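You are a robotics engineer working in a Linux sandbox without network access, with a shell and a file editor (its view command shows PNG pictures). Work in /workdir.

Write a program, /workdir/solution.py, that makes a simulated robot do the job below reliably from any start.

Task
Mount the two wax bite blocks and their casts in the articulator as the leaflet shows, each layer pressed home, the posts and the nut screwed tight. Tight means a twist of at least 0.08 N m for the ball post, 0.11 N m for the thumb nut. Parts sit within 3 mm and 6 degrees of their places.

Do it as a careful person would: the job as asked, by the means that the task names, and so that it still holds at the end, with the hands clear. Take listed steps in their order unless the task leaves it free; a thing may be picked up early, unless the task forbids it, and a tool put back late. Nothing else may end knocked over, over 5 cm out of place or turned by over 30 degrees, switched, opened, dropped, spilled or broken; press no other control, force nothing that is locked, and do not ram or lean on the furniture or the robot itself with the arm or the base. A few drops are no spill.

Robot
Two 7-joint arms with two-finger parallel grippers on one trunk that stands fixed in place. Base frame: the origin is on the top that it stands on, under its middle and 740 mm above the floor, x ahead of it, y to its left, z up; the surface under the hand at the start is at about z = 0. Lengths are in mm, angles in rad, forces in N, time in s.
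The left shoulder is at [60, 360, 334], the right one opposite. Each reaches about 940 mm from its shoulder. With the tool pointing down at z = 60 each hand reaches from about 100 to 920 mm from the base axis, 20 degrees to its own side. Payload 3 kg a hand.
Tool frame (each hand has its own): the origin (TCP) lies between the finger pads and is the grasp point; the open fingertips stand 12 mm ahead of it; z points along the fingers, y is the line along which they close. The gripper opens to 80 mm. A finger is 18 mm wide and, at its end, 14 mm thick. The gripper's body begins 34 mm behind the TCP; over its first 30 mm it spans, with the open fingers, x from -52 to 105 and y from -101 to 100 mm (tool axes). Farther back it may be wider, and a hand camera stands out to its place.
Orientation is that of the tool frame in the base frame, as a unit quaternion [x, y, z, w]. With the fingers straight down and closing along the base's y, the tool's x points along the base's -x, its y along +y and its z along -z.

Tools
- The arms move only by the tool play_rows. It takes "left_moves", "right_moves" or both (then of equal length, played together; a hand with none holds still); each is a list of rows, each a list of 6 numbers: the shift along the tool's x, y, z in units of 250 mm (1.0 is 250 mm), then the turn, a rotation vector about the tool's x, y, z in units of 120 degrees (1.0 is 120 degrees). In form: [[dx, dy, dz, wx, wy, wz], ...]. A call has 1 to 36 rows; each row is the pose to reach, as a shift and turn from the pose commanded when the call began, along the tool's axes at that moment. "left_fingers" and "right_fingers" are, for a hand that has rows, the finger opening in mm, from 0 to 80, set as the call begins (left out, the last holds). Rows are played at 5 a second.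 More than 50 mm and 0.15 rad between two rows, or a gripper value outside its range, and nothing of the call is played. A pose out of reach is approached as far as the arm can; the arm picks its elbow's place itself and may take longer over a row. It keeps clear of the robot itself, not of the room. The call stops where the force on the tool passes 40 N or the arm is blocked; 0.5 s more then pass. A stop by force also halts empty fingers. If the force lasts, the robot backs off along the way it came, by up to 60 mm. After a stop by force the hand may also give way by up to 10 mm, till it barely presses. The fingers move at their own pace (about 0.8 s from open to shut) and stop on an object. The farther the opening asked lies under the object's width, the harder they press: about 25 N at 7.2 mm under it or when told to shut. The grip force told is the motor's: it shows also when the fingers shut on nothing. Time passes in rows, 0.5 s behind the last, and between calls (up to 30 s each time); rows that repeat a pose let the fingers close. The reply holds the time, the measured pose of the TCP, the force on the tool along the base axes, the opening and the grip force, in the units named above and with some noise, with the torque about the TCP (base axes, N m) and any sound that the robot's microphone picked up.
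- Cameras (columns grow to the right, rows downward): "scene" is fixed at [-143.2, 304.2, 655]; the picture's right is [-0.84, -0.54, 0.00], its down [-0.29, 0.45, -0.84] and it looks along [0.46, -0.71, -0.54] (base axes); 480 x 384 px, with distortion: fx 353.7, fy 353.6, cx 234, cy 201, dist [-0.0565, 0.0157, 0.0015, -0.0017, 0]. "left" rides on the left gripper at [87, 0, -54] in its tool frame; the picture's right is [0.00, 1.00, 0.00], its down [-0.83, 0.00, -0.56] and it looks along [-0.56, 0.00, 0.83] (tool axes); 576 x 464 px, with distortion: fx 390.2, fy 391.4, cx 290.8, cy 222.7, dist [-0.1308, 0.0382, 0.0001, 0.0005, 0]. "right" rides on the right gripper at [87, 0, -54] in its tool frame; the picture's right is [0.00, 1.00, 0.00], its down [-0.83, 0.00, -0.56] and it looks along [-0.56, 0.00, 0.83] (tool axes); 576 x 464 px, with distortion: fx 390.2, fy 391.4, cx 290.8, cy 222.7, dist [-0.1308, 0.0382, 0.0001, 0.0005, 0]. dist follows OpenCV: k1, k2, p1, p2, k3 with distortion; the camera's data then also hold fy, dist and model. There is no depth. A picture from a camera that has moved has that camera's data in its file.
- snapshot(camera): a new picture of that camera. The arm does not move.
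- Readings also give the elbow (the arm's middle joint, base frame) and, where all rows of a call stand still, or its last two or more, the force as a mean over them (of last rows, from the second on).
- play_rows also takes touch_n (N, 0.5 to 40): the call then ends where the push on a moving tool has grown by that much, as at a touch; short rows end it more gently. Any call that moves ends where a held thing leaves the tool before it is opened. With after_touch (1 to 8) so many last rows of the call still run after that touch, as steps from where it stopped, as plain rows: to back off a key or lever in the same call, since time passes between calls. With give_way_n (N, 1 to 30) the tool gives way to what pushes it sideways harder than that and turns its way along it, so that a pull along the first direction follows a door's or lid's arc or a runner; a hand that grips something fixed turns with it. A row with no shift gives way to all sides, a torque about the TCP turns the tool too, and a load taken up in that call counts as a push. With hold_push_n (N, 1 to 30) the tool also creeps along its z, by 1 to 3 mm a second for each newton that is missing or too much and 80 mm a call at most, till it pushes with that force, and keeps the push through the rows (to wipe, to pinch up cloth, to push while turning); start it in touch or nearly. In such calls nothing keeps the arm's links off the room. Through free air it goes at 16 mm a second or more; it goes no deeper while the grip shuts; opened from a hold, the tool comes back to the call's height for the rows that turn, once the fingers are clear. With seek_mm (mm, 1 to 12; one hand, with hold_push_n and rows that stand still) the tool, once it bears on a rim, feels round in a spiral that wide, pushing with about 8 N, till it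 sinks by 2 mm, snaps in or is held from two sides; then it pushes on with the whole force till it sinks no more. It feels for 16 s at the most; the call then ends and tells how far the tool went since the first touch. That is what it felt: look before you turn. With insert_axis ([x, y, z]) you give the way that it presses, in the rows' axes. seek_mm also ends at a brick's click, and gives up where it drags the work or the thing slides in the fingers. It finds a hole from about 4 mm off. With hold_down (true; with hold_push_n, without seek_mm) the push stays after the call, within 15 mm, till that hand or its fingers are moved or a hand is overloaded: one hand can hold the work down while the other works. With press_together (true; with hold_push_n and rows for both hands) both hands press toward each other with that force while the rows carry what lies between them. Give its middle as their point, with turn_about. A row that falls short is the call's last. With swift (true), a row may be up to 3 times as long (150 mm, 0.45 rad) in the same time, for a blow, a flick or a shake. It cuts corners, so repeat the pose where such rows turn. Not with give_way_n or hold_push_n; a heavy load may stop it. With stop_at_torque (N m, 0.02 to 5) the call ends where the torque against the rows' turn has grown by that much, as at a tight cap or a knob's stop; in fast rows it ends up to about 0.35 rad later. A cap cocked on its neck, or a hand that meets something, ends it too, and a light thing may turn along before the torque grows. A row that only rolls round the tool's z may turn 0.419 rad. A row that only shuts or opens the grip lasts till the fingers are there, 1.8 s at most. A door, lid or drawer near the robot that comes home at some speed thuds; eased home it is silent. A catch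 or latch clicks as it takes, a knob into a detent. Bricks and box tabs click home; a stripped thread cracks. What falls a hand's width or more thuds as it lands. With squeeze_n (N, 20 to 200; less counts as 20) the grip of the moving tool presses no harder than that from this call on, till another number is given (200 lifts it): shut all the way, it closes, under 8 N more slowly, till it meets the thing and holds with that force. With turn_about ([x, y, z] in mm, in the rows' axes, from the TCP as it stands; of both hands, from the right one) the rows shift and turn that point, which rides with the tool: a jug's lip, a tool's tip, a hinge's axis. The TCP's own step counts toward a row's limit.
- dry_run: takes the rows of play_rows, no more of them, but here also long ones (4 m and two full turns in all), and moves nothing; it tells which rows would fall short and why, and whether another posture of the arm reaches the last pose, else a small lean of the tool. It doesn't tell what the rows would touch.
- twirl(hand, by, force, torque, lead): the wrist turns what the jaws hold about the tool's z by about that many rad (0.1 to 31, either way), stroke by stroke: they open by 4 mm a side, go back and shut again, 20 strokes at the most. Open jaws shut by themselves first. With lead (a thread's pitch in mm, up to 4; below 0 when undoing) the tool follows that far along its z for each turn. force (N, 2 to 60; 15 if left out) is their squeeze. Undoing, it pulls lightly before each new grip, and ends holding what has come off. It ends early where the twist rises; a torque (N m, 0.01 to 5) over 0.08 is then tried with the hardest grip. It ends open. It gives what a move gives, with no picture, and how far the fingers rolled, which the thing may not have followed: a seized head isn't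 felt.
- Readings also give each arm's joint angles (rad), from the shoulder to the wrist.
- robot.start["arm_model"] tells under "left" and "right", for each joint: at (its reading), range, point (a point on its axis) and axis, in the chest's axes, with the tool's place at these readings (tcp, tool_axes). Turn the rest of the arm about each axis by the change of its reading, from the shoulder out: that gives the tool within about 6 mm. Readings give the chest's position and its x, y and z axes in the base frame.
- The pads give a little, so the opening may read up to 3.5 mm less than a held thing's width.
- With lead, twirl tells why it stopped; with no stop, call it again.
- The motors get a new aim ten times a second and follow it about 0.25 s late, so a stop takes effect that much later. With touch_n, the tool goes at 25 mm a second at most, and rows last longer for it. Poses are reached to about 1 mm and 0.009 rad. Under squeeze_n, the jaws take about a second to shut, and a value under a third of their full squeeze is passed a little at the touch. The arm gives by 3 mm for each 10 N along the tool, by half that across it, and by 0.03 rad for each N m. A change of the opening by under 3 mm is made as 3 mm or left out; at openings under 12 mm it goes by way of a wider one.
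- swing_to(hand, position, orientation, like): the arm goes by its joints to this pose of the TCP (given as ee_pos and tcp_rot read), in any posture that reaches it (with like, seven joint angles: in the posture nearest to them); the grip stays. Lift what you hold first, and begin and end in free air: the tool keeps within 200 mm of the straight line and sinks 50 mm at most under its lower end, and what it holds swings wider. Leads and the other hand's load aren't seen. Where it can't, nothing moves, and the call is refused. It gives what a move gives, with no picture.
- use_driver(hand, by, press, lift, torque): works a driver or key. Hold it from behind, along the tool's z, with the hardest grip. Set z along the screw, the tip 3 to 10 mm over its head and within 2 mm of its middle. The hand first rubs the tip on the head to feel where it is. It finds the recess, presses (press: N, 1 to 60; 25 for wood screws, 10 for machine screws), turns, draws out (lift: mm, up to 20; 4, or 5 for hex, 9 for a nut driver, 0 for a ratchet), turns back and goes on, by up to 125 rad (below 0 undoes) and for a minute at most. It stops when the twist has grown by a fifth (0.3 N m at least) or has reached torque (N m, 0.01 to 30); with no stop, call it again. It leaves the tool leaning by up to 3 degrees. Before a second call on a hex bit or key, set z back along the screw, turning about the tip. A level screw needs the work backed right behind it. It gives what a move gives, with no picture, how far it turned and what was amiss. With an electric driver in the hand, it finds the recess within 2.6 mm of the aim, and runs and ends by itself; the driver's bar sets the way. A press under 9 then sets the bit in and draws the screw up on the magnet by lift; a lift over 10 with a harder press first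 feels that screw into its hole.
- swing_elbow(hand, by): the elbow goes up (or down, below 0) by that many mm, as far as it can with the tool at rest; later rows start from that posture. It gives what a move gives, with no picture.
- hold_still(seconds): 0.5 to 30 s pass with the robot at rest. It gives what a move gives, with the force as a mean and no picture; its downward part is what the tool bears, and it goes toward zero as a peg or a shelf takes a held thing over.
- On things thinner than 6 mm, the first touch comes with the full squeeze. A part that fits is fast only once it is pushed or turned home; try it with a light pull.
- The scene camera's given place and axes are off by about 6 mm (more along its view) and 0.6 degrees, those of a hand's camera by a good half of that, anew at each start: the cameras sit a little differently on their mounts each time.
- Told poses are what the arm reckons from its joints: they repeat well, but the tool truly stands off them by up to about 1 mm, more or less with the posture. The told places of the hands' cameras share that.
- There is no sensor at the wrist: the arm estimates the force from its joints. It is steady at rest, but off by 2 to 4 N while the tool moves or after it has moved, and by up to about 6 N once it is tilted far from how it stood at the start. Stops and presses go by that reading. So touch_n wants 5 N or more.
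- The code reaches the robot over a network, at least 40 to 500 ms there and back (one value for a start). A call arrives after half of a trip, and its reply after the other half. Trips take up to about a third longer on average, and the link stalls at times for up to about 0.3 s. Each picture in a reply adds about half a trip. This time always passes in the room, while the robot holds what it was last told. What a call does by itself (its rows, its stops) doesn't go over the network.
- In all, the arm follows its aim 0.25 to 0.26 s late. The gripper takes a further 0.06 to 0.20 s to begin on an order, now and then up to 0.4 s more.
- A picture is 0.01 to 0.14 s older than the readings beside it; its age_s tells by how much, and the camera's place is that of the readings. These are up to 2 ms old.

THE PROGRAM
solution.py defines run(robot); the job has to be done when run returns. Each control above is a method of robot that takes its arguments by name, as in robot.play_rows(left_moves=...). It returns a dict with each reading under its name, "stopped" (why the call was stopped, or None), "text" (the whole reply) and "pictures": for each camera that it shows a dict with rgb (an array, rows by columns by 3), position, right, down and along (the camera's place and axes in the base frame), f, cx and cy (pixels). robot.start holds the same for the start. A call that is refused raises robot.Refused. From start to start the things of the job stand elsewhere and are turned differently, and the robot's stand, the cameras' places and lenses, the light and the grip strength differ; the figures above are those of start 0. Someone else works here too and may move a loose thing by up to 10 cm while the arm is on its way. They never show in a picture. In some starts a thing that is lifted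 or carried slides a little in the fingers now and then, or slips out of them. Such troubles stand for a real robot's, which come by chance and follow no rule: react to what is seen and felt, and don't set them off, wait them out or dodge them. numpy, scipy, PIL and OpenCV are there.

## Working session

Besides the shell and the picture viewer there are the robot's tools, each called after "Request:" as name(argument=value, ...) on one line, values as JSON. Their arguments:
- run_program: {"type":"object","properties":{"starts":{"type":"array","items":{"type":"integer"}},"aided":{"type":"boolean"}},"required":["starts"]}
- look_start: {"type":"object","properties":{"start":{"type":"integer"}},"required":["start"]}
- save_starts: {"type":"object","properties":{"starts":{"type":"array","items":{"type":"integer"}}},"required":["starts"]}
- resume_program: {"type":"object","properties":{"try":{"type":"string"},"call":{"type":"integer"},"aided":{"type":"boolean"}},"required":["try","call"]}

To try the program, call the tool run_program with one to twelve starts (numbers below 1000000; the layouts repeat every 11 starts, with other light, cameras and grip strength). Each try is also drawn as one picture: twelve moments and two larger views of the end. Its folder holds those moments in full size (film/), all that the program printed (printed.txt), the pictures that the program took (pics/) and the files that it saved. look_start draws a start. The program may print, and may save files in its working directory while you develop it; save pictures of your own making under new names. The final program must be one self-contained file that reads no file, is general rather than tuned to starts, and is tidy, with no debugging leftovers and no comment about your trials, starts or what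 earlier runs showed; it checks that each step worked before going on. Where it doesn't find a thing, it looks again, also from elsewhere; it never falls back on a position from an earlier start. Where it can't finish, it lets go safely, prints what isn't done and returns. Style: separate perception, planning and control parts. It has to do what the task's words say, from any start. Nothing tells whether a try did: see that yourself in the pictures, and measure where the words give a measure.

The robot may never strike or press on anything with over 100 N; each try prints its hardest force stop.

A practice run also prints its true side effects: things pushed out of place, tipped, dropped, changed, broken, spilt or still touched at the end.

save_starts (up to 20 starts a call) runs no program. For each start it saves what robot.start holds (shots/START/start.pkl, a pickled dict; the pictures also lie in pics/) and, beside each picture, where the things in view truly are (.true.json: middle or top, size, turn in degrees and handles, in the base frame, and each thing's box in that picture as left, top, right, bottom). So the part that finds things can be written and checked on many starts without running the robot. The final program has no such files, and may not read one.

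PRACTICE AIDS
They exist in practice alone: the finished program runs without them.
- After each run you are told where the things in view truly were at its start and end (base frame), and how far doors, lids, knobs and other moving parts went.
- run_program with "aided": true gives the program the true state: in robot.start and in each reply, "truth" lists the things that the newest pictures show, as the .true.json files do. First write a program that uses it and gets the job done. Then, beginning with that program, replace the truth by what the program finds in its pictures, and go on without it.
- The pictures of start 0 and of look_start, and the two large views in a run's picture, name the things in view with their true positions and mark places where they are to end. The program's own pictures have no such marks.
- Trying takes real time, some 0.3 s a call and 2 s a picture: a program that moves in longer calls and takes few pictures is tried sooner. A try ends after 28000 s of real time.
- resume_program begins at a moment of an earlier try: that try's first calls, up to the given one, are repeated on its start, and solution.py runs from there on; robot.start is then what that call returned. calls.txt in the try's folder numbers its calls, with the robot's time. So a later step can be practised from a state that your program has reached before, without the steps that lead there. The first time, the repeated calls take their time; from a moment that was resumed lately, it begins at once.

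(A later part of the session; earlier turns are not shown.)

```bash
cd /workdir; cat src/40_planning.py
```

```text
# ----------------------------------------------------------------------------------------------
# Planning: postures, clearance, routes and the choice of a grip
# ----------------------------------------------------------------------------------------------

TIGHT, ROOMY, HOVER = 3.0, 24.0, 50.0


class Chain:
    """Kinematics of one arm. The methods work on many postures at once."""

    SWIVELS = (0.0, 0.5, -0.5, 1.0, -1.0)

    def __init__(self, start, side):
        model = start["arm_model"][side]
        chest = pose_of(start["chest position"], np.array(start["chest axes"]).T)
        self.rest, self.limits = np.array(model["at"]), np.array(model["range"])
        self.points, self.axes = apply(chest, model["point"]), unit(np.array(model["axis"]) @ chest[:3, :3].T)
        self.tool = chest @ pose_of(model["tcp"], Rotation.from_matrix(np.array(model["tool_axes"]).T).as_matrix())
        self.shoulder = self.points[1]
        ahead = self.forward([0, 0, 0, 2, 0, 1.1, 0])[0][0, :3, 3] - self.shoulder
        self.facing = np.arctan2(ahead[1], ahead[0])

    def forward(self, joints):
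        """Tool poses, and a point on and the direction of each joint's axis."""
        change = np.atleast_2d(joints) - self.rest
        frame, points, axes = np.tile(np.eye(4), (len(change), 1, 1)), [], []
        for point, axis, angles in zip(self.points, self.axes, change.T):
            points.append(frame[:, :3, :3] @ point + frame[:, :3, 3])
            axes.append(frame[:, :3, :3] @ axis)
            link = np.tile(np.eye(4), (len(change), 1, 1))
            link[:, :3, :3] = Rotation.from_rotvec(np.outer(angles, axis)).as_matrix()
            link[:, :3, 3] = point - link[:, :3, :3] @ point
            frame = frame @ link
        return frame @ self.tool, np.stack(points, 1), np.stack(axes, 1)

    def solve(self, tools, joints):
        """Postures near the given ones, with the third joint kept, and the strain of each (infinite if unsolved)."""
        tools, joints = np.reshape(tools, (-1, 4, 4)), np.array(joints, float, ndmin=2)
        low, high = self.limits[:, 0] + 0.02, self.limits[:, 1] - 0.02
        for _ in range(22):
            reached, points, axes = self.forward(joints)
            twist = Rotation.from_matrix(tools[:, :3, :3] @ reached[:, :3, :3].transpose(0, 2, 1)).as_rotvec()
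            error = np.c_[(tools - reached)[:, :3, 3] / 300, twist]
            if np.abs(error).max() < 1e-4:
                break
            slopes = np.dstack([np.cross(axes, reached[:, None, :3, 3] - points) / 300, axes])
            slopes[:, 2] = 0
            normal = slopes.transpose(0, 2, 1) @ slopes + 1e-3 * np.eye(6)
            step = (slopes @ np.linalg.solve(normal, error[..., None]))[..., 0]
            joints = np.clip(joints + step / np.maximum(1, 2.5 * np.abs(step).max(1, keepdims=True)), low, high)
        return joints, np.where(np.abs(error).max(1) < 1e-3, self.strain(joints), np.inf)

    def strain(self, joints):
        """Cost of being near a joint's limit, near full stretch or twisted."""
        slack = np.minimum(joints - self.limits[:, 0], self.limits[:, 1] - joints)
        slack[:, 3] = np.minimum(slack[:, 3], (joints[:, 3] - 0.5) / 2)
        cramp = np.maximum(0, 1 - slack / (0.3, 0.3, 0.3, 0.2, 0.3, 0.3, 0.4))
        return 3 * (cramp ** 2).sum(1) + np.abs(joints[:, 2]) + 0.2 * np.abs(joints[:, 4])

    def postures(self, *stages):
        """For each tool pose of the first stage, the easiest posture from which the later stages are in reach."""
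        stages = [np.repeat(np.reshape(stage, (-1, 4, 4)), len(self.SWIVELS), 0) for stage in stages]
        tools = stages[0]
        wrists = tools[:, :3, 3] - 200 * tools[:, :3, 2] - self.shoulder
        joints = np.tile([0, 0, 0, 2.2, 0, 0.95, 0], (len(tools), 1))
        joints[:, 2] = np.tile(self.SWIVELS, len(tools) // len(self.SWIVELS))
        joints[:, 0] = (np.arctan2(wrists[:, 1], wrists[:, 0]) - self.facing) * np.sign(self.axes[0, 2]) - joints[:, 2]
        guess, _, axes = self.forward(joints)
        roll = np.arctan2((np.cross(guess[:, :3, 1], tools[:, :3, 1]) * axes[:, 6]).sum(1),
                          (guess[:, :3, 1] * tools[:, :3, 1]).sum(1))
        middle = self.limits[6].mean()
        joints[:, 6] = middle + np.radians(wrap(np.degrees(roll - middle)))
        joints, strain = self.solve(tools, joints)
        later = joints.copy()
        for stage in stages[1:]:
            fit = np.isfinite(strain)
            if fit.any():
                later[fit], more = self.solve(stage[fit], later[fit])
                strain[fit] = np.maximum(strain[fit], more)
        strain = strain.reshape(-1, len(self.SWIVELS))
        best = strain.argmin(1) + np.arange(len(strain)) * len(self.SWIVELS)
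        return joints[best], strain.min(1)

    def column(self):
        """Balls (x, y, z, radius) that fill the room which the robot keeps free round this arm's pedestal."""
        return np.c_[np.linspace(self.shoulder * (1, 1, 0), self.shoulder, 12), np.full(12, 101)]

    def links(self, joints):
        """Balls that fill the shoulder and upper arm, and balls that fill the forearm and, last, the wrist."""
        tool, (_, shoulder, bend, elbow, _, wrist, hand), axes = (item[0] for item in self.forward(joints))
        upper = np.vstack([np.linspace(shoulder - 60 * axes[1], shoulder + 60 * axes[1], 3), np.linspace(shoulder, bend, 6)])
        lower = np.vstack([np.linspace(elbow, wrist, 7), wrist + 65 * axes[5], hand - 85 * tool[:3, 2], hand - 125 * tool[:3, 2]])
        return np.c_[upper, np.full(len(upper), 60)], np.c_[lower, np.full(len(lower), 50)]

    def bulk(self, joints):
        """Balls that fill the whole arm with its hand, and a margin."""
        hand = apply(self.forward(joints)[0][0], [(0, -70, -70), (0, 70, -70), (70, 0, -70), (0, 0, -25)])
        return joined([*self.links(joints), np.c_[hand, np.full(len(hand), 50)]]) + (0, 0, 0, 20)


def box_gap(boxes, pose, balls):
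    """Smallest distance, up to ROOMY, between (low, high) boxes in a frame and (x, y, z, radius) balls."""
    local, reach = apply(inverse(pose), balls[:, :3]), balls[:, 3:] + ROOMY
    near = ((local > boxes[:, 0].min(0) - reach) & (local < boxes[:, 1].max(0) + reach)).all(1)
    beyond = np.maximum(boxes[:, 0] - local[near, None], local[near, None] - boxes[:, 1])
    gaps = np.linalg.norm(np.maximum(beyond, 0), axis=2) + np.minimum(beyond.max(2), 0)
    return float((gaps - balls[near, 3:]).min(initial=ROOMY))


def ball_gap(first, second):
    return float((cdist(first[:, :3], second[:, :3]) - first[:, 3:] - second[:, 3]).min(initial=np.inf))


def lowest(boxes, pose):
    return float((boxes * pose[2, :3]).min(1).sum(1).min() + pose[2, 3])


def crowding(gap):
    return np.where(gap > TIGHT, 5 * np.maximum(0, 1 - gap / ROOMY) ** 2, np.inf)


class Space:
    """What one arm has to keep clear of. Friends are things whose place is well known and that the fingers may touch."""

    def __init__(self, chain, partner, partner_joints, fixtures, things, friends=()):
        self.chain = chain
        balls = {part: placed_balls(part.mesh, pose) for part, pose in things.items()}
        self.friends = joined(balls[part] for part in balls if part in friends)
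        self.strangers = joined([fixtures, *(balls[part] for part in balls if part not in friends)])
        self.room = joined([self.friends, self.strangers])
        self.columns = joined([chain.column(), partner.column()])
        self.body = joined([self.columns, partner.bulk(partner_joints)])
        self.tall = joined([self.room[self.room[:, 2] + self.room[:, 3] > 50], partner.bulk(partner_joints)])

    def body_gap(self, tool):
        return min(box_gap(PALM_BOXES, tool, self.body), box_gap(CAMERA_BOXES, tool, self.body) + 9)

    def hand_gap(self, tool, opening):
        known = min(lowest(HAND_BOXES, tool), box_gap(HAND_BOXES, tool, self.friends), self.body_gap(tool))
        return min(max(known, 2 * known - TIGHT), box_gap(HAND_BOXES, tool, self.strangers),
                   2 * box_gap(finger_boxes(opening), tool, self.strangers))

    def arm_gap(self, joints):
        upper, lower = self.chain.links(joints)
        return min(ball_gap(np.vstack([upper, lower]), self.tall), ball_gap(lower[-4:], self.columns), lower[:, 2].min() - 50)

    def carry_gap(self, tool, opening, load):
        """The room round hand and load; load is None or (mesh, its pose in the tool)."""
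        shapes = [(gripper_boxes(opening), tool)]
        if load:
            shapes.append((np.array([(load[0].points.min(0), load[0].points.max(0))]), tool @ load[1]))
        return min(min(lowest(*shape), box_gap(*shape, self.room), box_gap(*shape, self.body)) for shape in shapes)

    def way_gap(self, joints, opening, load):
        return min(self.arm_gap(joints) + 4, self.carry_gap(self.chain.forward(joints)[0][0], opening, load))

    def stances(self, tools, opening, rise):
        """Cost (infinite if impossible) of working at each tool pose, and the posture so much above it."""
        tools, gaps = np.reshape(tools, (-1, 4, 4)), []
        for tool in tools:
            gap = self.hand_gap(tool, opening)
            for z in np.linspace(rise, 0, 2 + int(rise / 40), endpoint=False) if gap > TIGHT else ():
                gap = min(gap, self.hand_gap(shift(z=z) @ tool, opening))
            gaps.append(gap)
        gaps, costs, joints = np.array(gaps), np.full(len(tools), np.inf), np.zeros((len(tools), 7))
        clear = gaps > TIGHT
        if clear.any():
            joints[clear], costs[clear] = self.chain.postures(*(shift(z=z) @ tools[clear] for z in (rise, rise / 2, 0)))
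            reached = np.flatnonzero(np.isfinite(costs))
            for index, low in zip(reached, self.chain.solve(tools[reached], joints[reached])[0] if len(reached) else ()):
                gaps[index] = min(gaps[index], self.arm_gap(joints[index]), self.arm_gap(low))
        return costs + crowding(gaps), joints

    def way_up(self, joints, height, aside, opening, load):
        """A posture with room round the tool, at this height or above and about so far aside, that is reached in a
        straight line; or None."""
        tool = self.chain.forward(joints)[0][0]
        least = min(self.way_gap(joints, opening, load) - 2, 10)
        top = shift(*aside) @ (at_height(tool, height) if tool[2, 3] < height - 10 else tool)
        offsets = [(0, 0), *(reach * spin((0, 0, np.radians(yaw)))[:2, 0] for reach in (25, 60, 120) for yaw in range(0, 360, 45))]
        offsets.sort(key=lambda offset: np.hypot(*offset) / 12 - self.carry_gap(shift(*offset) @ top, opening, load))
        for offset in offsets:
            end = shift(*offset) @ top
            tools = [between(tool, end, share) for share in np.linspace(0, 1, int(distance(tool, end) / 15) + 2)[1:]]
            found, strain = self.chain.solve(tools, np.tile(joints, (len(tools), 1)))
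            if np.isfinite(strain).all() and all(self.way_gap(posture, opening, load) > least for posture in found):
                return found[-1]
        return None

    def route(self, start, goal, opening, load=None):
        """Two postures: rise from the start to the first, swing to the second and sink to the goal. None if there is no way."""
        best, room = None, 12.0
        for aside, height in itertools.product(((0, 0), (60, 0), (0, 60), (0, -60)), (0, 110, 150, 200, 260, 330, 420)):
            ends = [self.way_up(joints, height, aside, opening, load) for joints in (start, goal)]
            if ends[0] is not None and ends[1] is not None:
                steps = np.linspace(*ends, int(np.abs(ends[1] - ends[0]).max() / 0.04) + 3)
                gap = min(self.way_gap(joints, opening, load) for joints in steps)
                if gap > room:
                    best, room = ends, gap
            if room > ROOMY - 3 or (best and height > 400):
                break
        return best


@dataclass(frozen=True)
class Hold:
    """One way for one hand to hold a part."""
    side: str
    grip: Grip
    yaw: float
    tilt: float
    roll: float = 0.0

    @property
    def pose(self):
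        return self.grip.pose(self.yaw, self.tilt, self.roll)

    @property
    def cost(self):
        return self.grip.cost + abs(self.tilt) / 50 + abs(self.roll) / 5


@dataclass
class Move:
    """Take a part in one hold and bring it to the goal in the other; they differ in yaw only for round parts."""
    part: Part
    cost: float = np.inf
    take: Hold = None
    put: Hold = None
    goal: np.ndarray = None


def cheapest(part, moves):
    return min(moves, key=lambda move: move.cost, default=Move(part))


class Planner:
    """Chooses holds, resting places and a place for the base. Things are given as {part: pose}."""

    EASY = 4.0

    def __init__(self, chains, bench):
        self.chains, self.bench, self.banned = chains, bench, set()
        self.parks = {side: chain.postures(shift(280, chain.shoulder[1], 700) @ DOWN)[0][0] for side, chain in chains.items()}

    def space(self, side, things, friends=()):
        """The space of one arm while the other is parked."""
        other = next(name for name in self.chains if name != side)
        return Space(self.chains[side], self.chains[other], self.parks[other], self.bench.fixtures, things, friends)

    @contextlib.contextmanager
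    def trying(self, part, hold):
        """If the arm turns out to be blocked in this hold, neither it nor one much like it is chosen again."""
        try:
            yield
        except Blocked:
            self.banned |= {(part, replace(hold, yaw=(hold.yaw + step) % 360)) for step in (-10, 0, 10)}
            raise

    def holds(self, part, grips, rolls=(0,)):
        holds = (Hold(side, grip, yaw % 360, tilt, roll) for side in self.chains for grip in grips for yaw in grip.turns
                 for tilt in grip.tilts for roll in rolls)
        return [hold for hold in holds if (part, hold) not in self.banned]

    def rate(self, holds, pose, things, friends, rise):
        """Costs of those holds that are possible on a part at this pose."""
        costs, spaces = {}, {side: self.space(side, things, friends) for side in {hold.side for hold in holds}}
        for (side, grip), group in itertools.groupby(holds, lambda hold: (hold.side, hold.grip)):
            group = list(group)
            found = spaces[side].stances([pose @ hold.pose for hold in group], grip.opening, rise)[0]
            costs.update({hold: cost for hold, cost in zip(group, found) if np.isfinite(cost)})
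        return costs

    def takes(self, part, things, holds=None):
        holds = holds or self.holds(part, part.grips, part.rolls)
        if lies(things[part]):
            holds = [hold for hold in holds if abs((things[part] @ hold.pose)[2, 1]) < 0.08]
        friends = [part, *(before(part) if on_articulator(part, things) else ())]
        costs = self.rate(holds, things[part], things, friends, lift_height(part, things))
        return {hold: cost + hold.cost for hold, cost in costs.items()}

    def puts(self, part, things):
        """Costs of the holds with which the part can be brought to its seat."""
        holds = self.holds(part, [grip for grip in part.grips if not grip.rough])
        return self.rate(holds, seat_of(part, things), without(things, part), before(part), approach_height(part))

    def turning(self, part, things):
        """The easiest upright hold on a screw that stands on its stud, and the stroke for which there is room."""
        holds = [hold for hold in self.holds(part, part.grips) if not hold.tilt]
        costs = self.rate(holds, seat_of(part, things), without(things, part), before(part), HOVER)
        strokes = {(hold, stroke): 60 / stroke + max(costs.get(replace(hold, yaw=(hold.yaw - step) % 360), np.inf)
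                                                     for step in range(0, stroke + 1, 10))
                   for hold in costs for stroke in (30, 60, 80)}
        if not np.isfinite(list(strokes.values())).any():
            raise Setback(f"there is no room to turn the {part.name}")
        return min(strokes, key=strokes.get)

    def mounted_hold(self, part, things, grips):
        """The easiest hold with one of these grips on a part that sits on the articulator."""
        friends = [BASE, *(other for other in LEAFLET if on_articulator(other, things))]
        costs = self.rate(self.holds(part, grips), things[part], things, friends, HOVER)
        if not costs:
            raise Setback(f"there is no room to get at the {part.name}")
        return min(costs, key=lambda hold: costs[hold] + hold.cost)

    @staticmethod
    def pair(part, takes, puts, goal):
        """The cheapest move that these takes and puts allow."""
        def key(hold):
            return replace(hold, yaw=0) if part.round else hold
        best = {key(hold): hold for hold in sorted(puts, key=puts.get, reverse=True)}
        return cheapest(part, (Move(part, cost + puts[best[key(hold)]], hold, best[key(hold)], goal)
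                               for hold, cost in takes.items() if key(hold) in best))

    def relay(self, part, things, later, fits=lambda spot: True):
        """A move to a fitting spot from where the part is easy to mount when the things stand as they will later."""
        takes, puts, best = self.takes(part, things), self.puts(part, later), Move(part)
        if not takes or not puts or part.kind in RACK_HOLES:
            return best
        onwards = {hold: cost + hold.cost for hold, cost in puts.items()}
        firsts, seconds = varied(takes, 5 if part.round else 10), varied(onwards, 5 if part.round else 40)
        least = min(takes.values()) + min(onwards.values())
        if part.round:
            firsts, seconds = ([replace(hold, yaw=(hold.yaw + step) % 360) for hold in holds for step in range(0, 360, 60)]
                               for holds in (firsts, seconds))
        for tried, spot in enumerate(filter(fits, self.bench.free_spots(part, things, later))):
            move = self.pair(part, takes, self.rate(firsts, spot, {**things, part: spot}, [part], HOVER), spot)
            if move.cost < best.cost:
                onward = self.pair(part, self.takes(part, {**later, part: spot}, seconds), puts, spot)
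                best = cheapest(part, [best, replace(move, cost=move.cost + onward.cost)])
            if best.cost < least + 0.5 + tried / 8:
                break
        return best

    def resting_place(self, part, origin, hold, things):
        """Where and how to put a part back: where it was taken, but a post on the mat, as its hole is a close fit."""
        if lies(origin):
            return origin, hold
        spots = self.bench.free_spots(part, things)[:4] if part.kind == "post" else ()
        holds, others = [replace(hold, yaw=yaw) for yaw in range(0, 360, 30)], without(things, part)
        move = cheapest(part, (self.pair(part, {hold: 0}, self.rate(holds, spot, others, (), HOVER), spot) for spot in spots))
        return (move.goal, move.put) if move.put else (level(origin), hold)

    def unblock(self, part, things, worth):
        """A move that takes a loose neighbour out of the hand's way to the part, if all that costs less than worth."""
        loose = [other for other in LEAFLET[LEAFLET.index(part) + 1:] if other.kind not in RACK_HOLES]

        def clear(hold, other, pose):
            return box_gap(gripper_boxes(hold.grip.opening), things[part] @ hold.pose, placed_balls(other.mesh, pose)) > 12

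        takes = self.takes(part, {thing: pose for thing, pose in things.items() if thing not in loose})
        ways = [(cost + 2 * len(blockers), hold, blockers) for hold, cost in takes.items()
                for blockers in [[other for other in loose if not clear(hold, other, things[other])]] if blockers]
        for cost, hold, blockers in sorted(ways, key=lambda way: way[0])[:5]:
            for other in blockers if cost < worth else ():
                move = self.relay(other, things, assembled(other, things), functools.partial(clear, hold, other))
                if move.cost < worth + self.EASY:
                    return move
        return Move(part)

    def set_free(self, part, things):
        """A move that takes away a later part which mounting this one would shut in."""
        after = {**things, part: seat_of(part, things)}
        for other in LEAFLET[LEAFLET.index(part) + 1:]:
            if other.round or distance(things[other], things[BASE]) > 200:
                continue
            then = min(self.takes(other, after).values(), default=np.inf)
            if then > self.EASY - 1 and min(self.takes(other, things).values(), default=np.inf) < then - 1:
                move = self.relay(other, things, assembled(other, things))
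                if move.take:
                    return move
        return Move(part)

    def towards_mounting(self, part, things):
        """The next move: of the part to its seat, or of any part to a spot where that makes things easier."""
        early = self.set_free(part, things)
        if early.take:
            return early
        takes = self.takes(part, things)
        move = self.pair(part, takes, self.puts(part, things), seat_of(part, things))
        if move.cost > self.EASY:
            clearing = self.unblock(part, things, min(takes.values(), default=np.inf) - 0.5)
            if clearing.take:
                return clearing
            detour = self.relay(part, things, things)
            move = detour if detour.cost + 1.0 < move.cost else move
        return move

    def screwing_strain(self, bases):
        """For each pose of the base, how hard it is to hold its screws from straight above."""
        tools = np.array([[[base @ part.seat @ part.grips[0].pose(yaw, 0) for yaw in ALONG]
                           for part in LEAFLET if part.torque] for base in bases])
        strains = [chain.postures(above(tools, HOVER), tools)[1].reshape(tools.shape[:3]) for chain in self.chains.values()]
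        return np.min(strains, (0, 3)).sum(1)

    def towards_room(self, things):
        """If the base stands too near an arm for screwing: a drag of it, or a move of what lies in the way of that."""
        base = things[BASE]
        if self.screwing_strain([base])[0] < 2:
            return Move(BASE)
        goals = [base @ shift(x, y) @ turn("z", yaw) for x in range(-30, 31, 10) for y in range(40, 141, 20) for yaw in (-10, 0, 10)]
        others = {part: placed_balls(part.mesh, pose) for part, pose in without(things, BASE).items()}
        fixtures, ways = self.bench.fixtures[np.linalg.norm(self.bench.fixtures[:, :3] - base[:3, 3], axis=1) < 330], []
        for goal, strain in zip(goals, self.screwing_strain(goals)):
            swept = joined(placed_balls(BASE.mesh, between(base, goal, share))[::3] for share in (0.25, 0.5, 0.75, 1))
            if np.isfinite(strain) and ball_gap(swept, fixtures) > 50:
                gaps = {part: ball_gap(swept, balls) for part, balls in others.items()}
                tight = sum(2.0 if gap < 10 else float(crowding(gap)) for gap in gaps.values())
                ways.append((strain + tight + distance(base, goal) / 200, goal, [part for part in gaps if gaps[part] < 10]))
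        for _, goal, blockers in sorted(ways, key=lambda way: way[0])[:8]:
            moved = {**things, BASE: goal}
            move = (self.relay(blockers[0], things, assembled(blockers[0], moved)) if blockers else
                    self.pair(BASE, self.takes(BASE, things), self.takes(BASE, moved), goal))
            if move.take:
                return move
        return Move(BASE)


def varied(costs, count):
    """The cheapest holds, one of each hand, grip, direction and kind of tilt."""
    best = {(hold.side, hold.grip, hold.yaw // 45, round(hold.tilt / 22)): hold for hold in sorted(costs, key=costs.get, reverse=True)}
    return sorted(best.values(), key=costs.get)[:count]


def hops(tool, play):
    """The tool pose, and others in a honeycomb round it; first those along the camera's view, which is measured worst."""
    across = np.degrees(np.arctan2(tool[1, 1], tool[0, 1]))
    rings = ((1, (90, 270, 30, 210, 150, 330)), (1.73, range(0, 360, 60)), (2, (90, 270))) if play else ()
    return [tool, *(shift(*apply(turn("z", across + yaw), (reach * play, 0, 0))) @ tool for reach, yaws in rings for yaw in yaws)]


def approach_height(part):
    """From how high above its seat a part has to come straight down."""
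    return part.lead_in + 30


def lift_height(part, things):
    return approach_height(part) if on_articulator(part, things) else HOVER
```

```bash
cd /workdir; cat src/25_parts.py; cat src/60_job.py
```

```text
# ----------------------------------------------------------------------------------------------
# The leaflet: what goes where, and where each part may be held
# ----------------------------------------------------------------------------------------------

@dataclass(frozen=True)
class Grip:
    """Where the pads meet a part: their middle (x, y), the height of their tips, and the turns about the
    part's z at which they may close (0 closes along y). A rough grip serves to carry but not to mount. A tilted hand
    may hold the pads so far aside, towards itself."""
    point: tuple
    turns: tuple
    width: float
    opening: float
    cost: float = 0.0
    rough: bool = False
    aside: float = 0.0
    tilts: tuple = (0, -7, -14, -20, -26, 10, 18, 26, 33, 40, 47)

    def pose(self, yaw, tilt, roll=0.0):
        """The tool in the part's frame; a positive tilt raises the camera's side of the hand."""
        reach = 9 * (np.cos(np.radians(tilt)) + abs(np.sin(np.radians(tilt))))
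        middle = shift(*self.point) @ turn("z", yaw) @ shift(self.aside * np.sign(tilt), 0, reach)
        return middle @ turn("x", roll) @ turn("y", tilt) @ DOWN @ shift(z=-PAD_CENTRE)


def both_sides(point, yaw, *rest):
    """A grip and its mirror image."""
    return tuple(Grip((side * point[0], *point[1:]), (side * yaw, side * yaw + 180), *rest) for side in (1, -1))


@dataclass(frozen=True, eq=False)
class Part:
    """The seat is the part's pose in the base's frame. From lead_in above it on, the part may meet what guides it,
    for which it has to be within its play; from caught above it on, it is safe to let go. It is lowered with the
    given force, or let go within its drop of the seat, where it settles without a side load on the wax under it.
    Then it snaps home, is screwed down its thread up to a torque, or just rests. The push is where the fingertips
    can press on it, with one of its presses after the other."""
    name: str
    kind: str
    seat: np.ndarray
    grips: tuple
    push: Grip = None
    presses: tuple = (28, 34)
    snaps: bool = True
    thread: float = 0.0
    torque: float = 0.0
    lead_in: float = 6.0
    play: float = 0.0
    caught: float = 4.0
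    force: float = 20.0
    drop: float = 0.0
    squeeze: float = 200.0
    rolls: tuple = (0,)

    @property
    def mesh(self):
        return MESHES[self.kind]

    @property
    def round(self):
        return self.kind in ROUND


WAX_FORCE, WAX_PRESSES, NUT_PRESSES = 10.0, (12,), (15, 15, 18, 15, 20, 15, 22, 18, 28, 18)
STEEP, FOR_LYING = (-20, -26, 18, 26, 33, 40, 47), (-44, -50, -57, 64, 71)
ROUND = ("post", "incisal table", "thumb nut", "incisal pin")
ACROSS, ALONG, ALL_ROUND = (90, 270), (0, 180), tuple(range(0, 360, 10))
PLATE_GRIPS = (Grip((0, 0, 4), ACROSS, 69.7, 80, 0.2), Grip((0, 0, 4), ALONG, 57.6, 70),
               *both_sides((0, 0, 4), 35, 68.5, 80, 1.0), *both_sides((0, 0, 4), 60, 72, 80, 1.0),
               Grip((0, 0, 4), ACROSS, 69.7, 80, 0.9, aside=7, tilts=STEEP),
               Grip((0, 0, 4), ALONG, 57.6, 70, 0.7, aside=7, tilts=STEEP))
BASE = Part("articulator base", "base", np.eye(4), (Grip((0, -46, 3.5), ACROSS, 71, 80),))
RACK = Part("post holder", "rack", np.eye(4), ())
LEAFLET = (
    Part("white-topped plate", "white plate", shift(z=13), PLATE_GRIPS,
         Grip((0, 0, 20), ACROSS, 0, 14)),
    Part("horseshoe cast", "horseshoe cast", shift(z=33), (Grip((0, 6, 5), ACROSS, 70, 80),),
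         Grip((0, 0, 27), ACROSS, 0, 28)),
    Part("horseshoe bite block", "horseshoe block", shift(0, -7.8, 54.0), both_sides((20.8, 12, 10), 75, 10, 24),
         Grip((0, 5, 20.5), ACROSS, 0, 26), WAX_PRESSES, force=WAX_FORCE),
    Part("palate bite block", "palate block", shift(0, -7.8, 74.0),
         (Grip((0, 10, 4), ACROSS, 62, 74), Grip((0, 1, 4), ALONG, 51, 66, 0.5),
          Grip((0, 17, 7), ACROSS, 63, 76, 0.7, True), *both_sides((5.9, 8.5, 4), 124, 65, 78, 1.0, True)),
         Grip((0, 5, 20.3), ACROSS, 0, 26), WAX_PRESSES, force=WAX_FORCE, squeeze=20),
    Part("keyed cast", "keyed cast", shift(z=87.3),
         (Grip((0, 7, 8), ACROSS, 66, 78), Grip((0, -1, 8), ALONG, 58.5, 72), *both_sides((1.5, 4.5, 8), 125, 68, 80, 1.0)),
         Grip((0, 0, 21.3), ACROSS, 0, 14), WAX_PRESSES, force=4, drop=3.0),
    Part("blue-topped plate", "blue plate", shift(z=108.5), PLATE_GRIPS,
         Grip((0, 0, 20.2), ACROSS, 0, 42), (28,), caught=5.1, force=4, drop=4.6),
    *(Part(f"{name} ball post", "post", shift(*stud, 13),
           (Grip((0, 0, 79), ALL_ROUND, 18, 36), Grip((0, 0, 72), ALL_ROUND, 18, 36, 1.0, aside=3.5, tilts=FOR_LYING)),
           snaps=False, thread=3, torque=0.125, lead_in=10, play=1.8, caught=7.5, force=5)
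      for name, stud in zip(("first", "second"), STUDS)),
    Part("incisal table", "incisal table", shift(*PEG, 13),
         (Grip((0, 0, 3), ALL_ROUND, 31.5, 44), Grip((0, 0, 3), ALL_ROUND, 31.5, 44, 0.3, aside=4, tilts=STEEP)),
         Grip((0, 0, 13), ALL_ROUND, 0, 0), force=28),
    Part("top arm", "top arm", shift(z=119.5), (Grip((0, 24, 10.5), ACROSS, 32, 48),),
         snaps=False, lead_in=17.5, play=2.0, force=6, rolls=(0, -7, 7)),
    Part("thumb nut", "thumb nut", shift(z=136.5), (Grip((0, 0, 5.5), ALL_ROUND, 26, 40),),
         Grip((0, 0, 14.8), ALL_ROUND, 0, 0), NUT_PRESSES,
         snaps=False, thread=5.5, torque=0.165, lead_in=10, play=1.8, caught=8.1, force=5),
    Part("incisal pin", "incisal pin", shift(*PEG, 26),
         (Grip((0, 0, 114), ALL_ROUND, 14, 34), Grip((0, 0, 109), ALL_ROUND, 14, 34, 1.0, aside=5.5, tilts=FOR_LYING)),
         snaps=False, lead_in=111, play=3.5, caught=86, force=4.5),
)
TABLE, TOP_ARM, NUT, PIN = LEAFLET[-4:]
LAYERS, TOP_PLATE = LEAFLET[:6], LEAFLET[5]
FIRM, ON_WAX, UPPER = (BASE, *LEAFLET[:2], *LEAFLET[6:9]), LEAFLET[2:6], LEAFLET[3:6]
ASTRIDE_TOP_ARM = Grip((0, 0, 11), ACROSS, 69.7, 80)
RACK_HOLES = {"post": (-55, 0, 55), "incisal pin": (-55, 55)}
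LYING = {"post": shift(z=9.2) @ turn("y", 90) @ shift(z=-58), "incisal pin": shift(z=4.9) @ turn("y", 87.8) @ shift(z=-63.5)}
KEY_MARKS = {"white plate": Mesh(*keys(20)), "blue plate": Mesh(*keys(20.2, [(0, 18)]))}


def without(things, part):
    return {other: pose for other, pose in things.items() if other is not part}


def seat_of(part, things):
    return things[BASE] @ part.seat


def lies(pose):
    return lean_of(pose) > 45


def on_articulator(part, things):
    return distance(things[part], seat_of(part, things)) < 14


def rack_holes(part, things):
    """The poses in which a post or the pin can stand in the rack."""
    return [things[RACK] @ shift(0, y, 6) for y in RACK_HOLES.get(part.kind, ())]


def rack_hole_at(part, pose, things):
    return next((hole for hole in rack_holes(part, things) if distance(hole, pose) < 15 and not lies(pose)), None)


def off_seat(part, things):
    return inverse(seat_of(part, things)) @ things[part]


def seated(part, things, rise=0.0):
    """Whether the part is in its place, or no more than so much above it."""
    off = off_seat(part, things)
    return (np.hypot(*off[:2, 3]) < 2.5 and -3 < off[2, 3] < 2.5 + rise and lean_of(off) < 4
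            and (part.round or abs(yaw_of(off)) < 4))


def askew(things):
    """Whether the upper layers have slid or turned on the wax."""
    off = off_seat(TOP_PLATE, things)
    return np.hypot(*off[:2, 3]) > 1.6 or abs(yaw_of(off)) > 2.2


def before(part):
    """The base and what stands on it when it is the part's turn."""
    return [BASE, *LEAFLET[:LEAFLET.index(part)]] if part in LEAFLET else [BASE]


def assembled(part, things):
    """The things as they will stand when it is the part's turn."""
    return {**things, **{other: seat_of(other, things) for other in before(part)}}


class Setback(Exception):
    """A step did not go as planned."""


class Blocked(Setback):
    """An arm cannot get to a pose."""


class NotFound(Setback):
    """The pictures do not show a thing."""


# ----------------------------------------------------------------------------------------------
# Handling: both arms, moving about and moving parts
# ----------------------------------------------------------------------------------------------

@dataclass
class Load:
    """A part in a hand, with its pose in the tool frame and the hold and pose in which it was taken."""
    arm: Arm
    part: Part
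    in_hand: np.ndarray
    hold: Hold
    origin: np.ndarray

    @property
    def pose(self):
        return self.arm.pose @ self.in_hand

    def tool_for(self, goal, hold):
        """The tool pose that brings the part to the goal; a round part may turn so that the hand stays as planned."""
        yaw = yaw_of(hold.pose @ self.in_hand) if self.part.round else 0
        return goal @ turn("z", yaw) @ inverse(self.in_hand)


class Hands:
    def __init__(self, robot):
        self.sounds = []
        self.arms = {side: Arm(robot, side, self.sounds) for side in ("left", "right")}
        self.bench = Bench(joined(arm.chain.column() for arm in self.arms.values()))
        self.planner = Planner({side: arm.chain for side, arm in self.arms.items()}, self.bench)
        self.things = self.bench.things
        self.load = None

    # Getting about

    def swing(self, arm, joints):
        """Go to a posture; if there is no direct way, by way of the parking place."""
        try:
            self.swing_directly(arm, joints)
        except Blocked:
            self.swing_directly(arm, self.planner.parks[arm.side])
            self.swing_directly(arm, joints)

    def swing_directly(self, arm, joints):
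        if np.abs(arm.joints - joints).max() < 0.05:
            return
        load = self.load if self.load and self.load.arm is arm else None
        space = self.planner.space(arm.side, without(self.things, load and load.part))
        way = space.route(arm.joints, joints, arm.opening, load and (load.part.mesh, load.in_hand))
        if way is None:
            raise Blocked(f"there is no free way for the {arm.side} arm")
        risen, _, goal = arm.chain.forward([*way, joints])[0]
        if distance(arm.pose, risen) > 5 and not arm.glide(risen, pace=15):
            raise Setback(f"the {arm.side} hand was stopped as it rose")
        arm.swing(way[1])
        if distance(arm.pose, goal) > 5:
            roomy = space.way_gap(joints, arm.opening, None) > 15
            if not (arm.glide(goal, pace=15) if roomy else arm.creep(goal)):
                raise Setback(f"the {arm.side} hand was stopped as it sank")

    def park(self, arm):
        self.swing(arm, self.planner.parks[arm.side])

    def hover(self, arm, tool, height):
        """Bring the tool over a pose, in a posture from which it can go straight down."""
        self.park(next(other for other in self.arms.values() if other is not arm))
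        joints, strain = arm.chain.postures(*(above(tool, z) for z in (height, height / 2, 0)))
        if not np.isfinite(strain[0]):
            raise Blocked(f"the {arm.side} arm does not reach")
        self.swing(arm, joints[0])
        self.check_load()
        if not arm.can_reach(tool):
            raise Blocked(f"the {arm.side} arm cannot go down there")

    def approach(self, part, hold):
        """Bring the open hand over a part and return the arm with its picture."""
        arm = self.arms[hold.side]
        arm.open_to(hold.grip.opening)
        with self.planner.trying(part, hold):
            self.hover(arm, self.things[part] @ hold.pose, HOVER)
        return arm, arm.look()

    # Looking round

    def get_ready(self):
        """Park the arms and find out how their cameras sit."""
        for arm in sorted(self.arms.values(), key=lambda arm: -arm.pose[0, 3]):
            arm.glide(at_height(arm.pose, max(arm.pose[2, 3], 380)))
            arm.swing(self.planner.parks[arm.side])
        for arm in self.arms.values():
            fits = []
            while len(fits) < 3 and not any(fit.support > 0.5 for fit in fits):
                if fits:
                    arm.glide(shift(60, 0, -40) @ arm.pose @ turn("z", 25))
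                views = []
                for opening in (20, 50, 80):
                    arm.open_to(opening)
                    views.append(arm.look())
                fits.append(camera_correction(views))
            arm.correction = best_fit(fits).pose

    def overview(self, x, offset):
        """Pictures from straight above along the bench; each arm takes those of its side."""
        shots = []
        for side, ys in (("left", (80, 320, 560)), ("right", (-160, -400, -640))):
            arm, views = self.arms[side], []
            self.park(self.arms["right" if side == "left" else "left"])
            arm.open_to(80)
            for y in ys:
                camera = pose_of((x, y + offset, 450), [[0, 1, 0], [1, 0, 0], [0, 0, -1]])
                joints, strain = arm.chain.postures(camera @ inverse(CAMERA_MOUNT))
                if np.isfinite(strain[0]):
                    with contextlib.suppress(Blocked):
                        self.swing(arm, joints[0])
                        views.append(arm.look())
            if views and arm.mat is None:
                arm.mat = mat_hue(views)
            shots += [(view, arm.mat) for view in views]
        return Overview(shots)

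    def survey(self, mounted):
        """Find everything anew; if something is missing, look again from elsewhere."""
        for station in ((330, 0), (400, 120)):
            with contextlib.suppress(NotFound):
                return self.bench.survey(self.overview(*station), mounted)
        self.bench.survey(self.overview(260, -60), mounted)

    # Taking and setting down

    def check_load(self):
        if self.load and self.load.arm.opening < 4:
            part, self.load = self.load.part, None
            raise Setback(f"the {part.name} slipped out of the fingers")

    def take(self, part, hold):
        arm, view = self.approach(part, hold)
        seen = self.bench.locate_resting(view, part)
        with self.planner.trying(part, hold):
            if not arm.creep(above(seen @ hold.pose, 30), seen @ hold.pose):
                raise Blocked(f"the hand did not get down to the {part.name}")
        arm.grasp(part.squeeze)
        if abs(arm.opening - hold.grip.width) > 5:
            raise Setback(f"the fingers did not close on the {part.name} as they should")
        self.load = Load(arm, part, inverse(arm.pose) @ seen, hold, seen)
        return arm

    def pick_up(self, part, hold):
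        arm, height = self.take(part, hold), lift_height(part, self.things)
        up = np.array([0, 0, 1]) if lies(self.load.origin) else self.load.origin[:3, 2]
        if not arm.creep(shift(*height * up) @ arm.pose, touch=20):
            raise Setback(f"the {part.name} was held back as it was lifted")
        self.check_load()

    def look_at_load(self):
        load = self.load
        self.check_load()
        view = load.arm.look()
        load.in_hand = measure_held(view, load.part, load.in_hand)
        self.things[load.part] = load.pose
        return view

    def let_go(self):
        load, self.load = self.load, None
        self.things[load.part] = load.pose
        self.back_off(load.arm, load.hold.grip.opening)

    @staticmethod
    def back_off(arm, opening):
        arm.open_to(opening)
        arm.creep(above(arm.pose, HOVER), touch=20)

    def set_down(self, spot, hold):
        load, arm = self.load, self.load.arm
        self.hover(arm, spot @ hold.pose, HOVER)
        view = self.look_at_load()
        in_rack = rack_hole_at(load.part, spot, self.things) is not None
        if in_rack:
            self.bench.locate(view, RACK)
            spot = rack_hole_at(load.part, spot, self.things)
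            load.in_hand = measure_tip(view, load.in_hand) if load.part is PIN else load.in_hand
        tool = load.tool_for(spot, hold)
        if arm.creep(above(tool, 4), touch=6 if in_rack else 9):
            arm.ease(arm.press(5, tool[2, 3] - 4))
        elif in_rack:
            arm.seek(8)
        if arm.pose[2, 3] > tool[2, 3] + 8:
            raise Setback(f"the spot for the {load.part.name} is not free")
        self.let_go()
        self.things[load.part] = spot

    def relocate(self, move):
        """Carry a loose part to another spot; the base, which is heavy, is only raised a little and dragged."""
        if move.part is not BASE:
            self.pick_up(move.part, move.take)
            with self.planner.trying(move.part, move.put):
                return self.set_down(move.goal, move.put)
        arm = self.take(BASE, move.take)
        goal = self.load.tool_for(at_height(move.goal, self.load.origin[2, 3]), move.put)
        arm.glide(above(arm.pose, 1.5), above(goal, 1.5), goal, pace=4, spin_pace=2)
        self.let_go()
        self.bench.locate(arm.look(), BASE)

    def come_clear(self):
        """After a setback: put back what is held, and lift the hands off the work."""
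        load = self.load
        if load and load.part is not BASE:
            with contextlib.suppress(Setback):
                self.check_load()
                load.arm.creep(above(load.arm.pose, load.part.lead_in + 10), touch=20)
                self.set_down(*self.planner.resting_place(load.part, load.origin, load.hold, self.things))
        if self.load:
            self.load.arm.creep(at_height(self.load.arm.pose, self.load.hold.pose[2, 3]), touch=6)
            self.let_go()
        for arm in self.arms.values():
            if arm.pose[2, 3] < 200:
                self.back_off(arm, min(80, arm.opening + 8 * arm.gripping))


# ----------------------------------------------------------------------------------------------
# The job
# ----------------------------------------------------------------------------------------------

class Job(Hands):
    ATTEMPTS = 8

    def __init__(self, robot):
        super().__init__(robot)
        self.mounted, self.loose_before = [], 0

    def run(self):
        try:
            self.get_ready()
            self.survey([])
            self.persist(self.make_room)
            for part in LEAFLET:
                self.persist(self.mount, part)
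                self.mounted.append(part)
                self.loose_before = self.loose_fits(part)
            print("Not done: a layer was not heard to snap home." if self.loose_before else "The articulator is assembled.")
        except Setback as setback:
            print(f"Stopped: {setback}. Not done: {', '.join(part.name for part in LEAFLET[len(self.mounted):])}.")
        for arm in self.arms.values():
            with contextlib.suppress(Setback):
                self.park(arm)

    def persist(self, step, *arguments):
        """Do a step; after a setback come clear, look at everything anew and try again."""
        for attempts_left in reversed(range(self.ATTEMPTS)):
            try:
                return step(*arguments)
            except Setback as setback:
                self.come_clear()
                if not attempts_left:
                    raise
                print(f"Trying again: {setback}.")
                self.survey(self.mounted)

    def make_room(self):
        for _ in range(4):
            move = self.planner.towards_room(self.things)
            if not move.take:
                break
            self.relocate(move)

    def mount(self, part):
        if not seated(part, self.things, part.thread + 2):
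            self.put_on(self.bring(part))
            if not seated(part, self.things, part.thread + 2):
                raise Setback(f"the {part.name} did not land on its seat")
        if part.thread:
            self.tighten(part)
        if part is NUT:
            self.untwist()
        if part.push or part is PIN:
            self.press_home(NUT if part is PIN else part)
        if part is TOP_PLATE:
            self.straighten()
        if not seated(part, self.things):
            raise Setback(f"the {part.name} is not down on its seat")

    # Putting a part on

    def bring(self, part):
        """Take the part and hold it over its seat; returns the hold for putting it on."""
        for _ in range(6):
            move = self.planner.towards_mounting(part, self.things)
            if not move.take:
                break
            if move.part is part and distance(move.goal, seat_of(part, self.things)) < 1:
                self.pick_up(part, move.take)
                with self.planner.trying(part, move.put):
                    self.hover(self.load.arm, move.goal @ move.put.pose, approach_height(part))
                return move.put
            self.relocate(move)
        self.planner.banned.clear()
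        raise Setback(f"there is no room to take the {part.name} and put it on")

    def aim(self, hold):
        """Hold the load just over its seat, measure both in one picture, and return the tool pose for the seat.
        The pin is held beside its hole for that, where its tip shows against the plain top arm; in the hold for a
        fallen pin neither of them is in view."""
        load, part = self.load, self.load.part
        self.look_at_load()
        station = above(seat_of(part, self.things) @ shift(y=20 * (part is PIN)), part.lead_in + 7)
        if not load.arm.creep(load.tool_for(station, hold)):
            raise Setback(f"the {part.name} touched something on its way")
        view = self.look_at_load()
        if part is PIN and hold.tilt in FOR_LYING:
            return load.tool_for(seat_of(part, self.things), hold)
        self.bench.locate_articulator(view, part)
        seat = seat_of(part, self.things)
        if part is PIN:
            load.in_hand = measure_tip(view, load.in_hand)
            seat[:2, 3] = apply(self.bench.locate(view, TOP_ARM, (1, 1, 0.1, 0.1, 0.1, 1)), (*PEG, 17))[:2]
        return load.tool_for(seat, hold)

    def lower(self, tool):
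        """Bring the load down, feeling its way where it enters and where it lands; returns how high it stayed."""
        arm, part, floor = self.load.arm, self.load.part, tool[2, 3]
        arm.arrive(above(tool, part.lead_in + 5), pace=5)
        arm.creep(above(tool, part.lead_in), touch=6)
        for _ in range(4):
            last = arm.pose[2, 3] < floor + 14
            load = arm.press(part.force, floor + (part.drop or -3) if last else arm.pose[2, 3] - 9, 0.7 if part in ON_WAX else 1.2,
                             lambda: part.snaps and self.home(part))
            if last or load[2] >= part.force:
                break
            if not arm.glide(at_height(arm.pose, floor + 4), pace=2.5, touch_n=7):
                arm.glide(above(arm.pose, 3), rest=2)
        height = arm.pose[2, 3] - floor
        arm.ease(load)
        return height

    def feel_down(self, tool):
        """Lower the load, and where it lands on a rim, try again close by; returns whether it is safe to let go.
        A screw has also caught where it sinks clearly deeper than beside."""
        arm, part, heights = self.load.arm, self.load.part, []
        for place in hops(tool, part.play):
            heights.append(self.lower(place))
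            self.check_load()
            caught = max(part.caught, max(heights) - 1.5 if part.thread else 0)
            if heights[-1] < caught or (part.snaps and self.home(part)):
                return True
            arm.creep(above(arm.pose, part.lead_in + 5 - heights[-1]), touch=20)
            if heights[0] < caught:
                return self.lower(tool) < caught
        return False

    def put_on(self, hold):
        arm, part = self.load.arm, self.load.part
        if not any(self.feel_down(self.aim(hold)) for _ in range(2)):
            raise Setback(f"the {part.name} does not go down onto its seat")
        self.let_go()
        self.bench.inspect(arm.look(), part)

    # Pressing home

    def loose_fits(self, part):
        """How many of the push fits up to this part have not been heard to snap home, or have popped out since."""
        fits = sum(other.snaps for other in {*self.mounted, part})
        return max(0, fits - self.sounds.count("snap") + self.sounds.count("pop"))

    def home(self, part):
        """Whether the part has snapped home with no layer popping out; under the nut all of them have to be home."""
        return self.loose_fits(part) <= (0 if part is NUT else self.loose_before)

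    def press_home(self, part):
        """Push on a part with the fingertips until it is home. The wax pops out of its joints under a side load, and
        goes home again once the nut holds the layers in line and is pushed."""
        for force in part.presses:
            if self.home(part):
                break
            hold = self.planner.mounted_hold(part, self.things, [part.push])
            arm, view = self.approach(part, hold)
            self.bench.inspect(view, part)
            tool = seat_of(part, self.things) @ level(off_seat(part, self.things)) @ hold.pose
            arm.creep(above(tool, 6))
            arm.press(force, tool[2, 3] - 10, until=lambda: self.home(part))
            arm.glide(above(arm.pose, 20), pace=2.5)
            arm.creep(above(tool, HOVER), touch=20)
            self.bench.inspect(arm.look(), part)

    # Screwing

    def over_screw(self, part):
        """Bring the open hand down round a screw; returns the arm, its pose at the seat, the height and the stroke.
        The nut is turned about the axis that it should have, since its stud stands on the wax, which gives."""
        hold, stroke = self.planner.turning(part, self.things)
        height = np.clip(off_seat(part, self.things)[2, 3], 0, part.thread)
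        self.things[part] = above(seat_of(part, self.things), height)
        arm, view = self.approach(part, hold)
        if part is NUT:
            self.bench.locate_stack(view)
        axis = seat_of(part, self.things) if part is NUT else self.bench.inspect(view, part)
        tool = seat_of(part, self.things) @ hold.pose
        tool[:2, 3] = apply(axis, (0, 0, hold.pose[2, 3]))[:2]
        arm.creep(above(tool, height))
        return arm, tool, height, stroke

    def tighten(self, part):
        """Screw a part down its stud, stroke by stroke, until it takes the torque."""
        arm, tool, height, stroke = self.over_screw(part)
        for turned in range(0, int(360 * (part.thread / PITCH + 5)), stroke):
            if arm.gripping:
                arm.open_to(part.grips[0].opening)
            arm.glide(above(tool, max(0, height - turned * PITCH / 360)), spin_pace=8.4, rest=2)
            if arm.twirl(stroke, 20, part.torque):
                self.back_off(arm, part.grips[0].opening)
                view = arm.look()
                self.bench.inspect(view, part)
                return self.bench.locate_stack(view) if part is NUT else None
        raise Setback(f"the {part.name} does not get tight")

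    def untwist(self):
        """The nut can drag the upper layers round; then slacken it, set them straight and tighten it again."""
        for _ in range(3):
            if not askew(self.things):
                break
            arm, tool, _, stroke = self.over_screw(NUT)
            arm.glide(arm.pose @ turn("z", min(stroke, 50)), rest=2)
            arm.grasp(NUT.squeeze)
            arm.glide(arm.pose @ turn("z", -min(stroke, 50)), spin_pace=3, rest=2)
            self.back_off(arm, NUT.grips[0].opening)
            self.straighten()
            self.tighten(NUT)

    def straighten(self):
        """While the top plate sits askew: raise it a little with the layers that hang on it, and move it back."""
        for _ in range(3):
            if not askew(self.things):
                break
            hold = self.planner.mounted_hold(TOP_PLATE, self.things, [ASTRIDE_TOP_ARM])
            arm, view = self.approach(TOP_PLATE, hold)
            seen = self.bench.locate_stack(view)
            if not askew(self.things):
                break
            if not arm.creep(above(seen @ hold.pose, 20), seen @ hold.pose):
                raise Setback(f"the hand did not get down to the {TOP_PLATE.name}")
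            arm.grasp(TOP_PLATE.squeeze)
            goal = seat_of(TOP_PLATE, self.things) @ turn("z", -0.2 * yaw_of(off_seat(TOP_PLATE, self.things)))
            arm.glide(above(arm.pose, 2.8), pace=0.7, rest=2)
            arm.glide(at_height(goal, seen[2, 3]) @ inverse(seen) @ arm.pose, pace=0.7, spin_pace=1, rest=2)
            arm.glide(above(arm.pose, -2.8), pace=0.7, rest=2)
            self.back_off(arm, hold.grip.opening)
            self.bench.locate_stack(arm.look())


def run(robot):
    Job(robot).run()
```

```bash
cd /workdir; cat /tmp/d61.py; cat dev/why.py; cat /tmp/ev2.py; cat dev/core.py | head -30; ps aux | grep ev2 | head
```

```text
import sys,pickle,os; sys.path.insert(0,'/workdir/dev')
from core import *
def load(run,done,start):
    st=pickle.load(open(f'/workdir/shots/{start}/start.pkl','rb'))
    s=pickle.load(open(f'/workdir/runs/{run}/state{done}.pkl','rb'))
    ch={side:Chain(st,side) for side in('left','right')}
    b=Bench(joined(c.column() for c in ch.values())); b.things.update({p:s['things'][p.name] for p in(BASE,RACK,*LEAFLET)}); b.fixtures,b.bare=s['fix'],s['bare']
    return Planner(ch,b),b
if __name__=='__main__':
    P,b=load('073_start61',10,os.listdir('/workdir/shots')[0]); T=b.things
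    for p in T: print(p.name,T[p][:3,3].round(),round(yaw_of(T[p])))
    tk=P.takes(NUT,T); pt=P.puts(NUT,T); print(len(tk),len(pt))
    print(sorted({(h.side,h.tilt) for h in tk})); print(sorted({(h.side,h.tilt) for h in pt}))
import sys; sys.path.insert(0,'/workdir/dev')
from feas import *
def why(pl,W,part,pose,rise,friends,holds=None,n=6):
    rows=[]
    for side in('left','right'):
        sp=pl.space(side,W,friends); named={p.name:placed_balls(p.mesh,q) for p,q in W.items()}
        F=pl.bench.fixtures; named.update(trunk=F[:12],leaflet=F[F[:,3]==10],clutter=F[F[:,3]==9])
        H=[h for h in holds or pl.holds(part,part.grips,part.rolls) if h.side==side]
        if not H: continue
        T=np.array([pose@h.pose for h in H]); J,S=sp.chain.postures(*(shift(z=z)@T for z in(rise,rise/2,0)))
        for h,t,j,s in zip(H,T,J,S):
            if not np.isfinite(s): continue
            g={'body':min(sp.body_gap(above(t,z)) for z in(0,rise/2,rise))}
            for k,b in named.items():
                fr=any(k==p.name for p in friends)
                x=min(box_gap(HAND_BOXES,shift(z=z)@t,b) for z in(0,rise/2,rise)); g['H '+k]=max(x,2*x-3) if fr else x
                if not fr: g['F '+k]=2*box_gap(finger_boxes(h.grip.opening),t,b)
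            g['floor']=lowest(HAND_BOXES,t); g['arm']=min(sp.arm_gap(j),sp.arm_gap(sp.chain.solve(t,j)[0][0]))
            w=sorted(g,key=g.get)[:3]; rows.append((g[w[0]],f'   {fmt(h):22s} strain {s:.1f} '+', '.join(f'{k} {g[k]:.0f}' for k in w)))
    for r in sorted(rows,reverse=True)[:n]: print(r[1])
    if not rows: print('   no posture')
def draw(pl,W,out=None):
    im=np.full((640,1000,3),255,np.uint8); y0=W[BASE][1,3]
    P=lambda p:(int(p[1]-y0+450),int(p[0]))
    for b in np.vstack([pl.bench.fixtures,pl.bench.pedestals]): cv2.circle(im,P(b),int(b[3]),(200,int(max(0,200-b[2]/2)),int(max(0,200-b[2]))),1)
    for p,q in W.items():
        for t in apply(q,p.mesh.points)[p.mesh.faces]: cv2.fillConvexPoly(im,np.array([P(x) for x in t]),(60,60,60))
        cv2.putText(im,p.name[:12],P(q[:3,3]+(45,-40,0)),0,0.45,(0,0,255))
    return im
import sys,pickle,time; sys.path.insert(0,'/workdir/dev')
from surveys import *
from lib2 import NAMES,tpose
from multiprocessing import Pool
import core
S=[s for s in pickle.load(open('/tmp/surveys.pkl','rb')) if s['truth']]
def one(s):
    O=overview(s); b=Bench(np.array([[60,360,0,101],[60,-360,0,101.]])); out=[]; low=[]
    f0=O.fit
    def fit(mesh,g,*a,**k):
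        f=f0(mesh,g,*a,**k)
        if mesh in(PIN.mesh,LEAFLET[6].mesh) and not lies(g): low.append(('pin' if mesh is PIN.mesh else 'post',round(f.support,2),any(t['name'].endswith('pin' if mesh is PIN.mesh else 'post') and np.linalg.norm(np.array(t['centre'][:2])-g[:2,3])<12 for t in s['truth'])))
        return f
    O.fit=fit
    try: b.survey(O,list(LEAFLET[:s['done']]))
    except NotFound as e: return f"{s['run']}:{s['done']} {e}",low
    for p,q in b.things.items():
        tr=[t for t in s['truth'] if NAMES.get(t['name'])==p.kind]
        if not tr: continue
        if p.round: d=min(np.linalg.norm(apply(q,(0,0,p.mesh.points[:,2].max()/2))[:2]-t['centre'][:2]) for t in tr); y=0
        else: d=np.linalg.norm(tpose(tr[0])[:2,3]-q[:2,3]); y=abs(wrap(2*(yaw_of(q)-tr[0]['yaw']))/2 if p is RACK else wrap(yaw_of(q)-tr[0]['yaw']))
        if d>4.5 or y>5: out.append(f'{p.name} {d:.0f} y{y:.0f}')
    return (f"{s['run']}:{s['done']} {out}" if out else ''),low
if __name__=='__main__':
    cv2.setNumThreads(1)
    with Pool(2) as p: R=p.map(one,S)
    print('\n'.join(r for r,_ in R if r)); L=set(sum((l for _,l in R),[]))
    for k in('pin','post'): print(k,'true low',sorted(s for a,s,t in L if a==k and t)[:6],'false high',sorted(s for a,s,t in L if a==k and not t)[-6:])
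import glob
for _f in sorted(glob.glob('/workdir/src/*.py')):
    exec(compile(open(_f).read(),_f,'exec'))
agent    15990  0.0  0.0   4320  2660 ?        S    03:15   0:00 grep ev2
```

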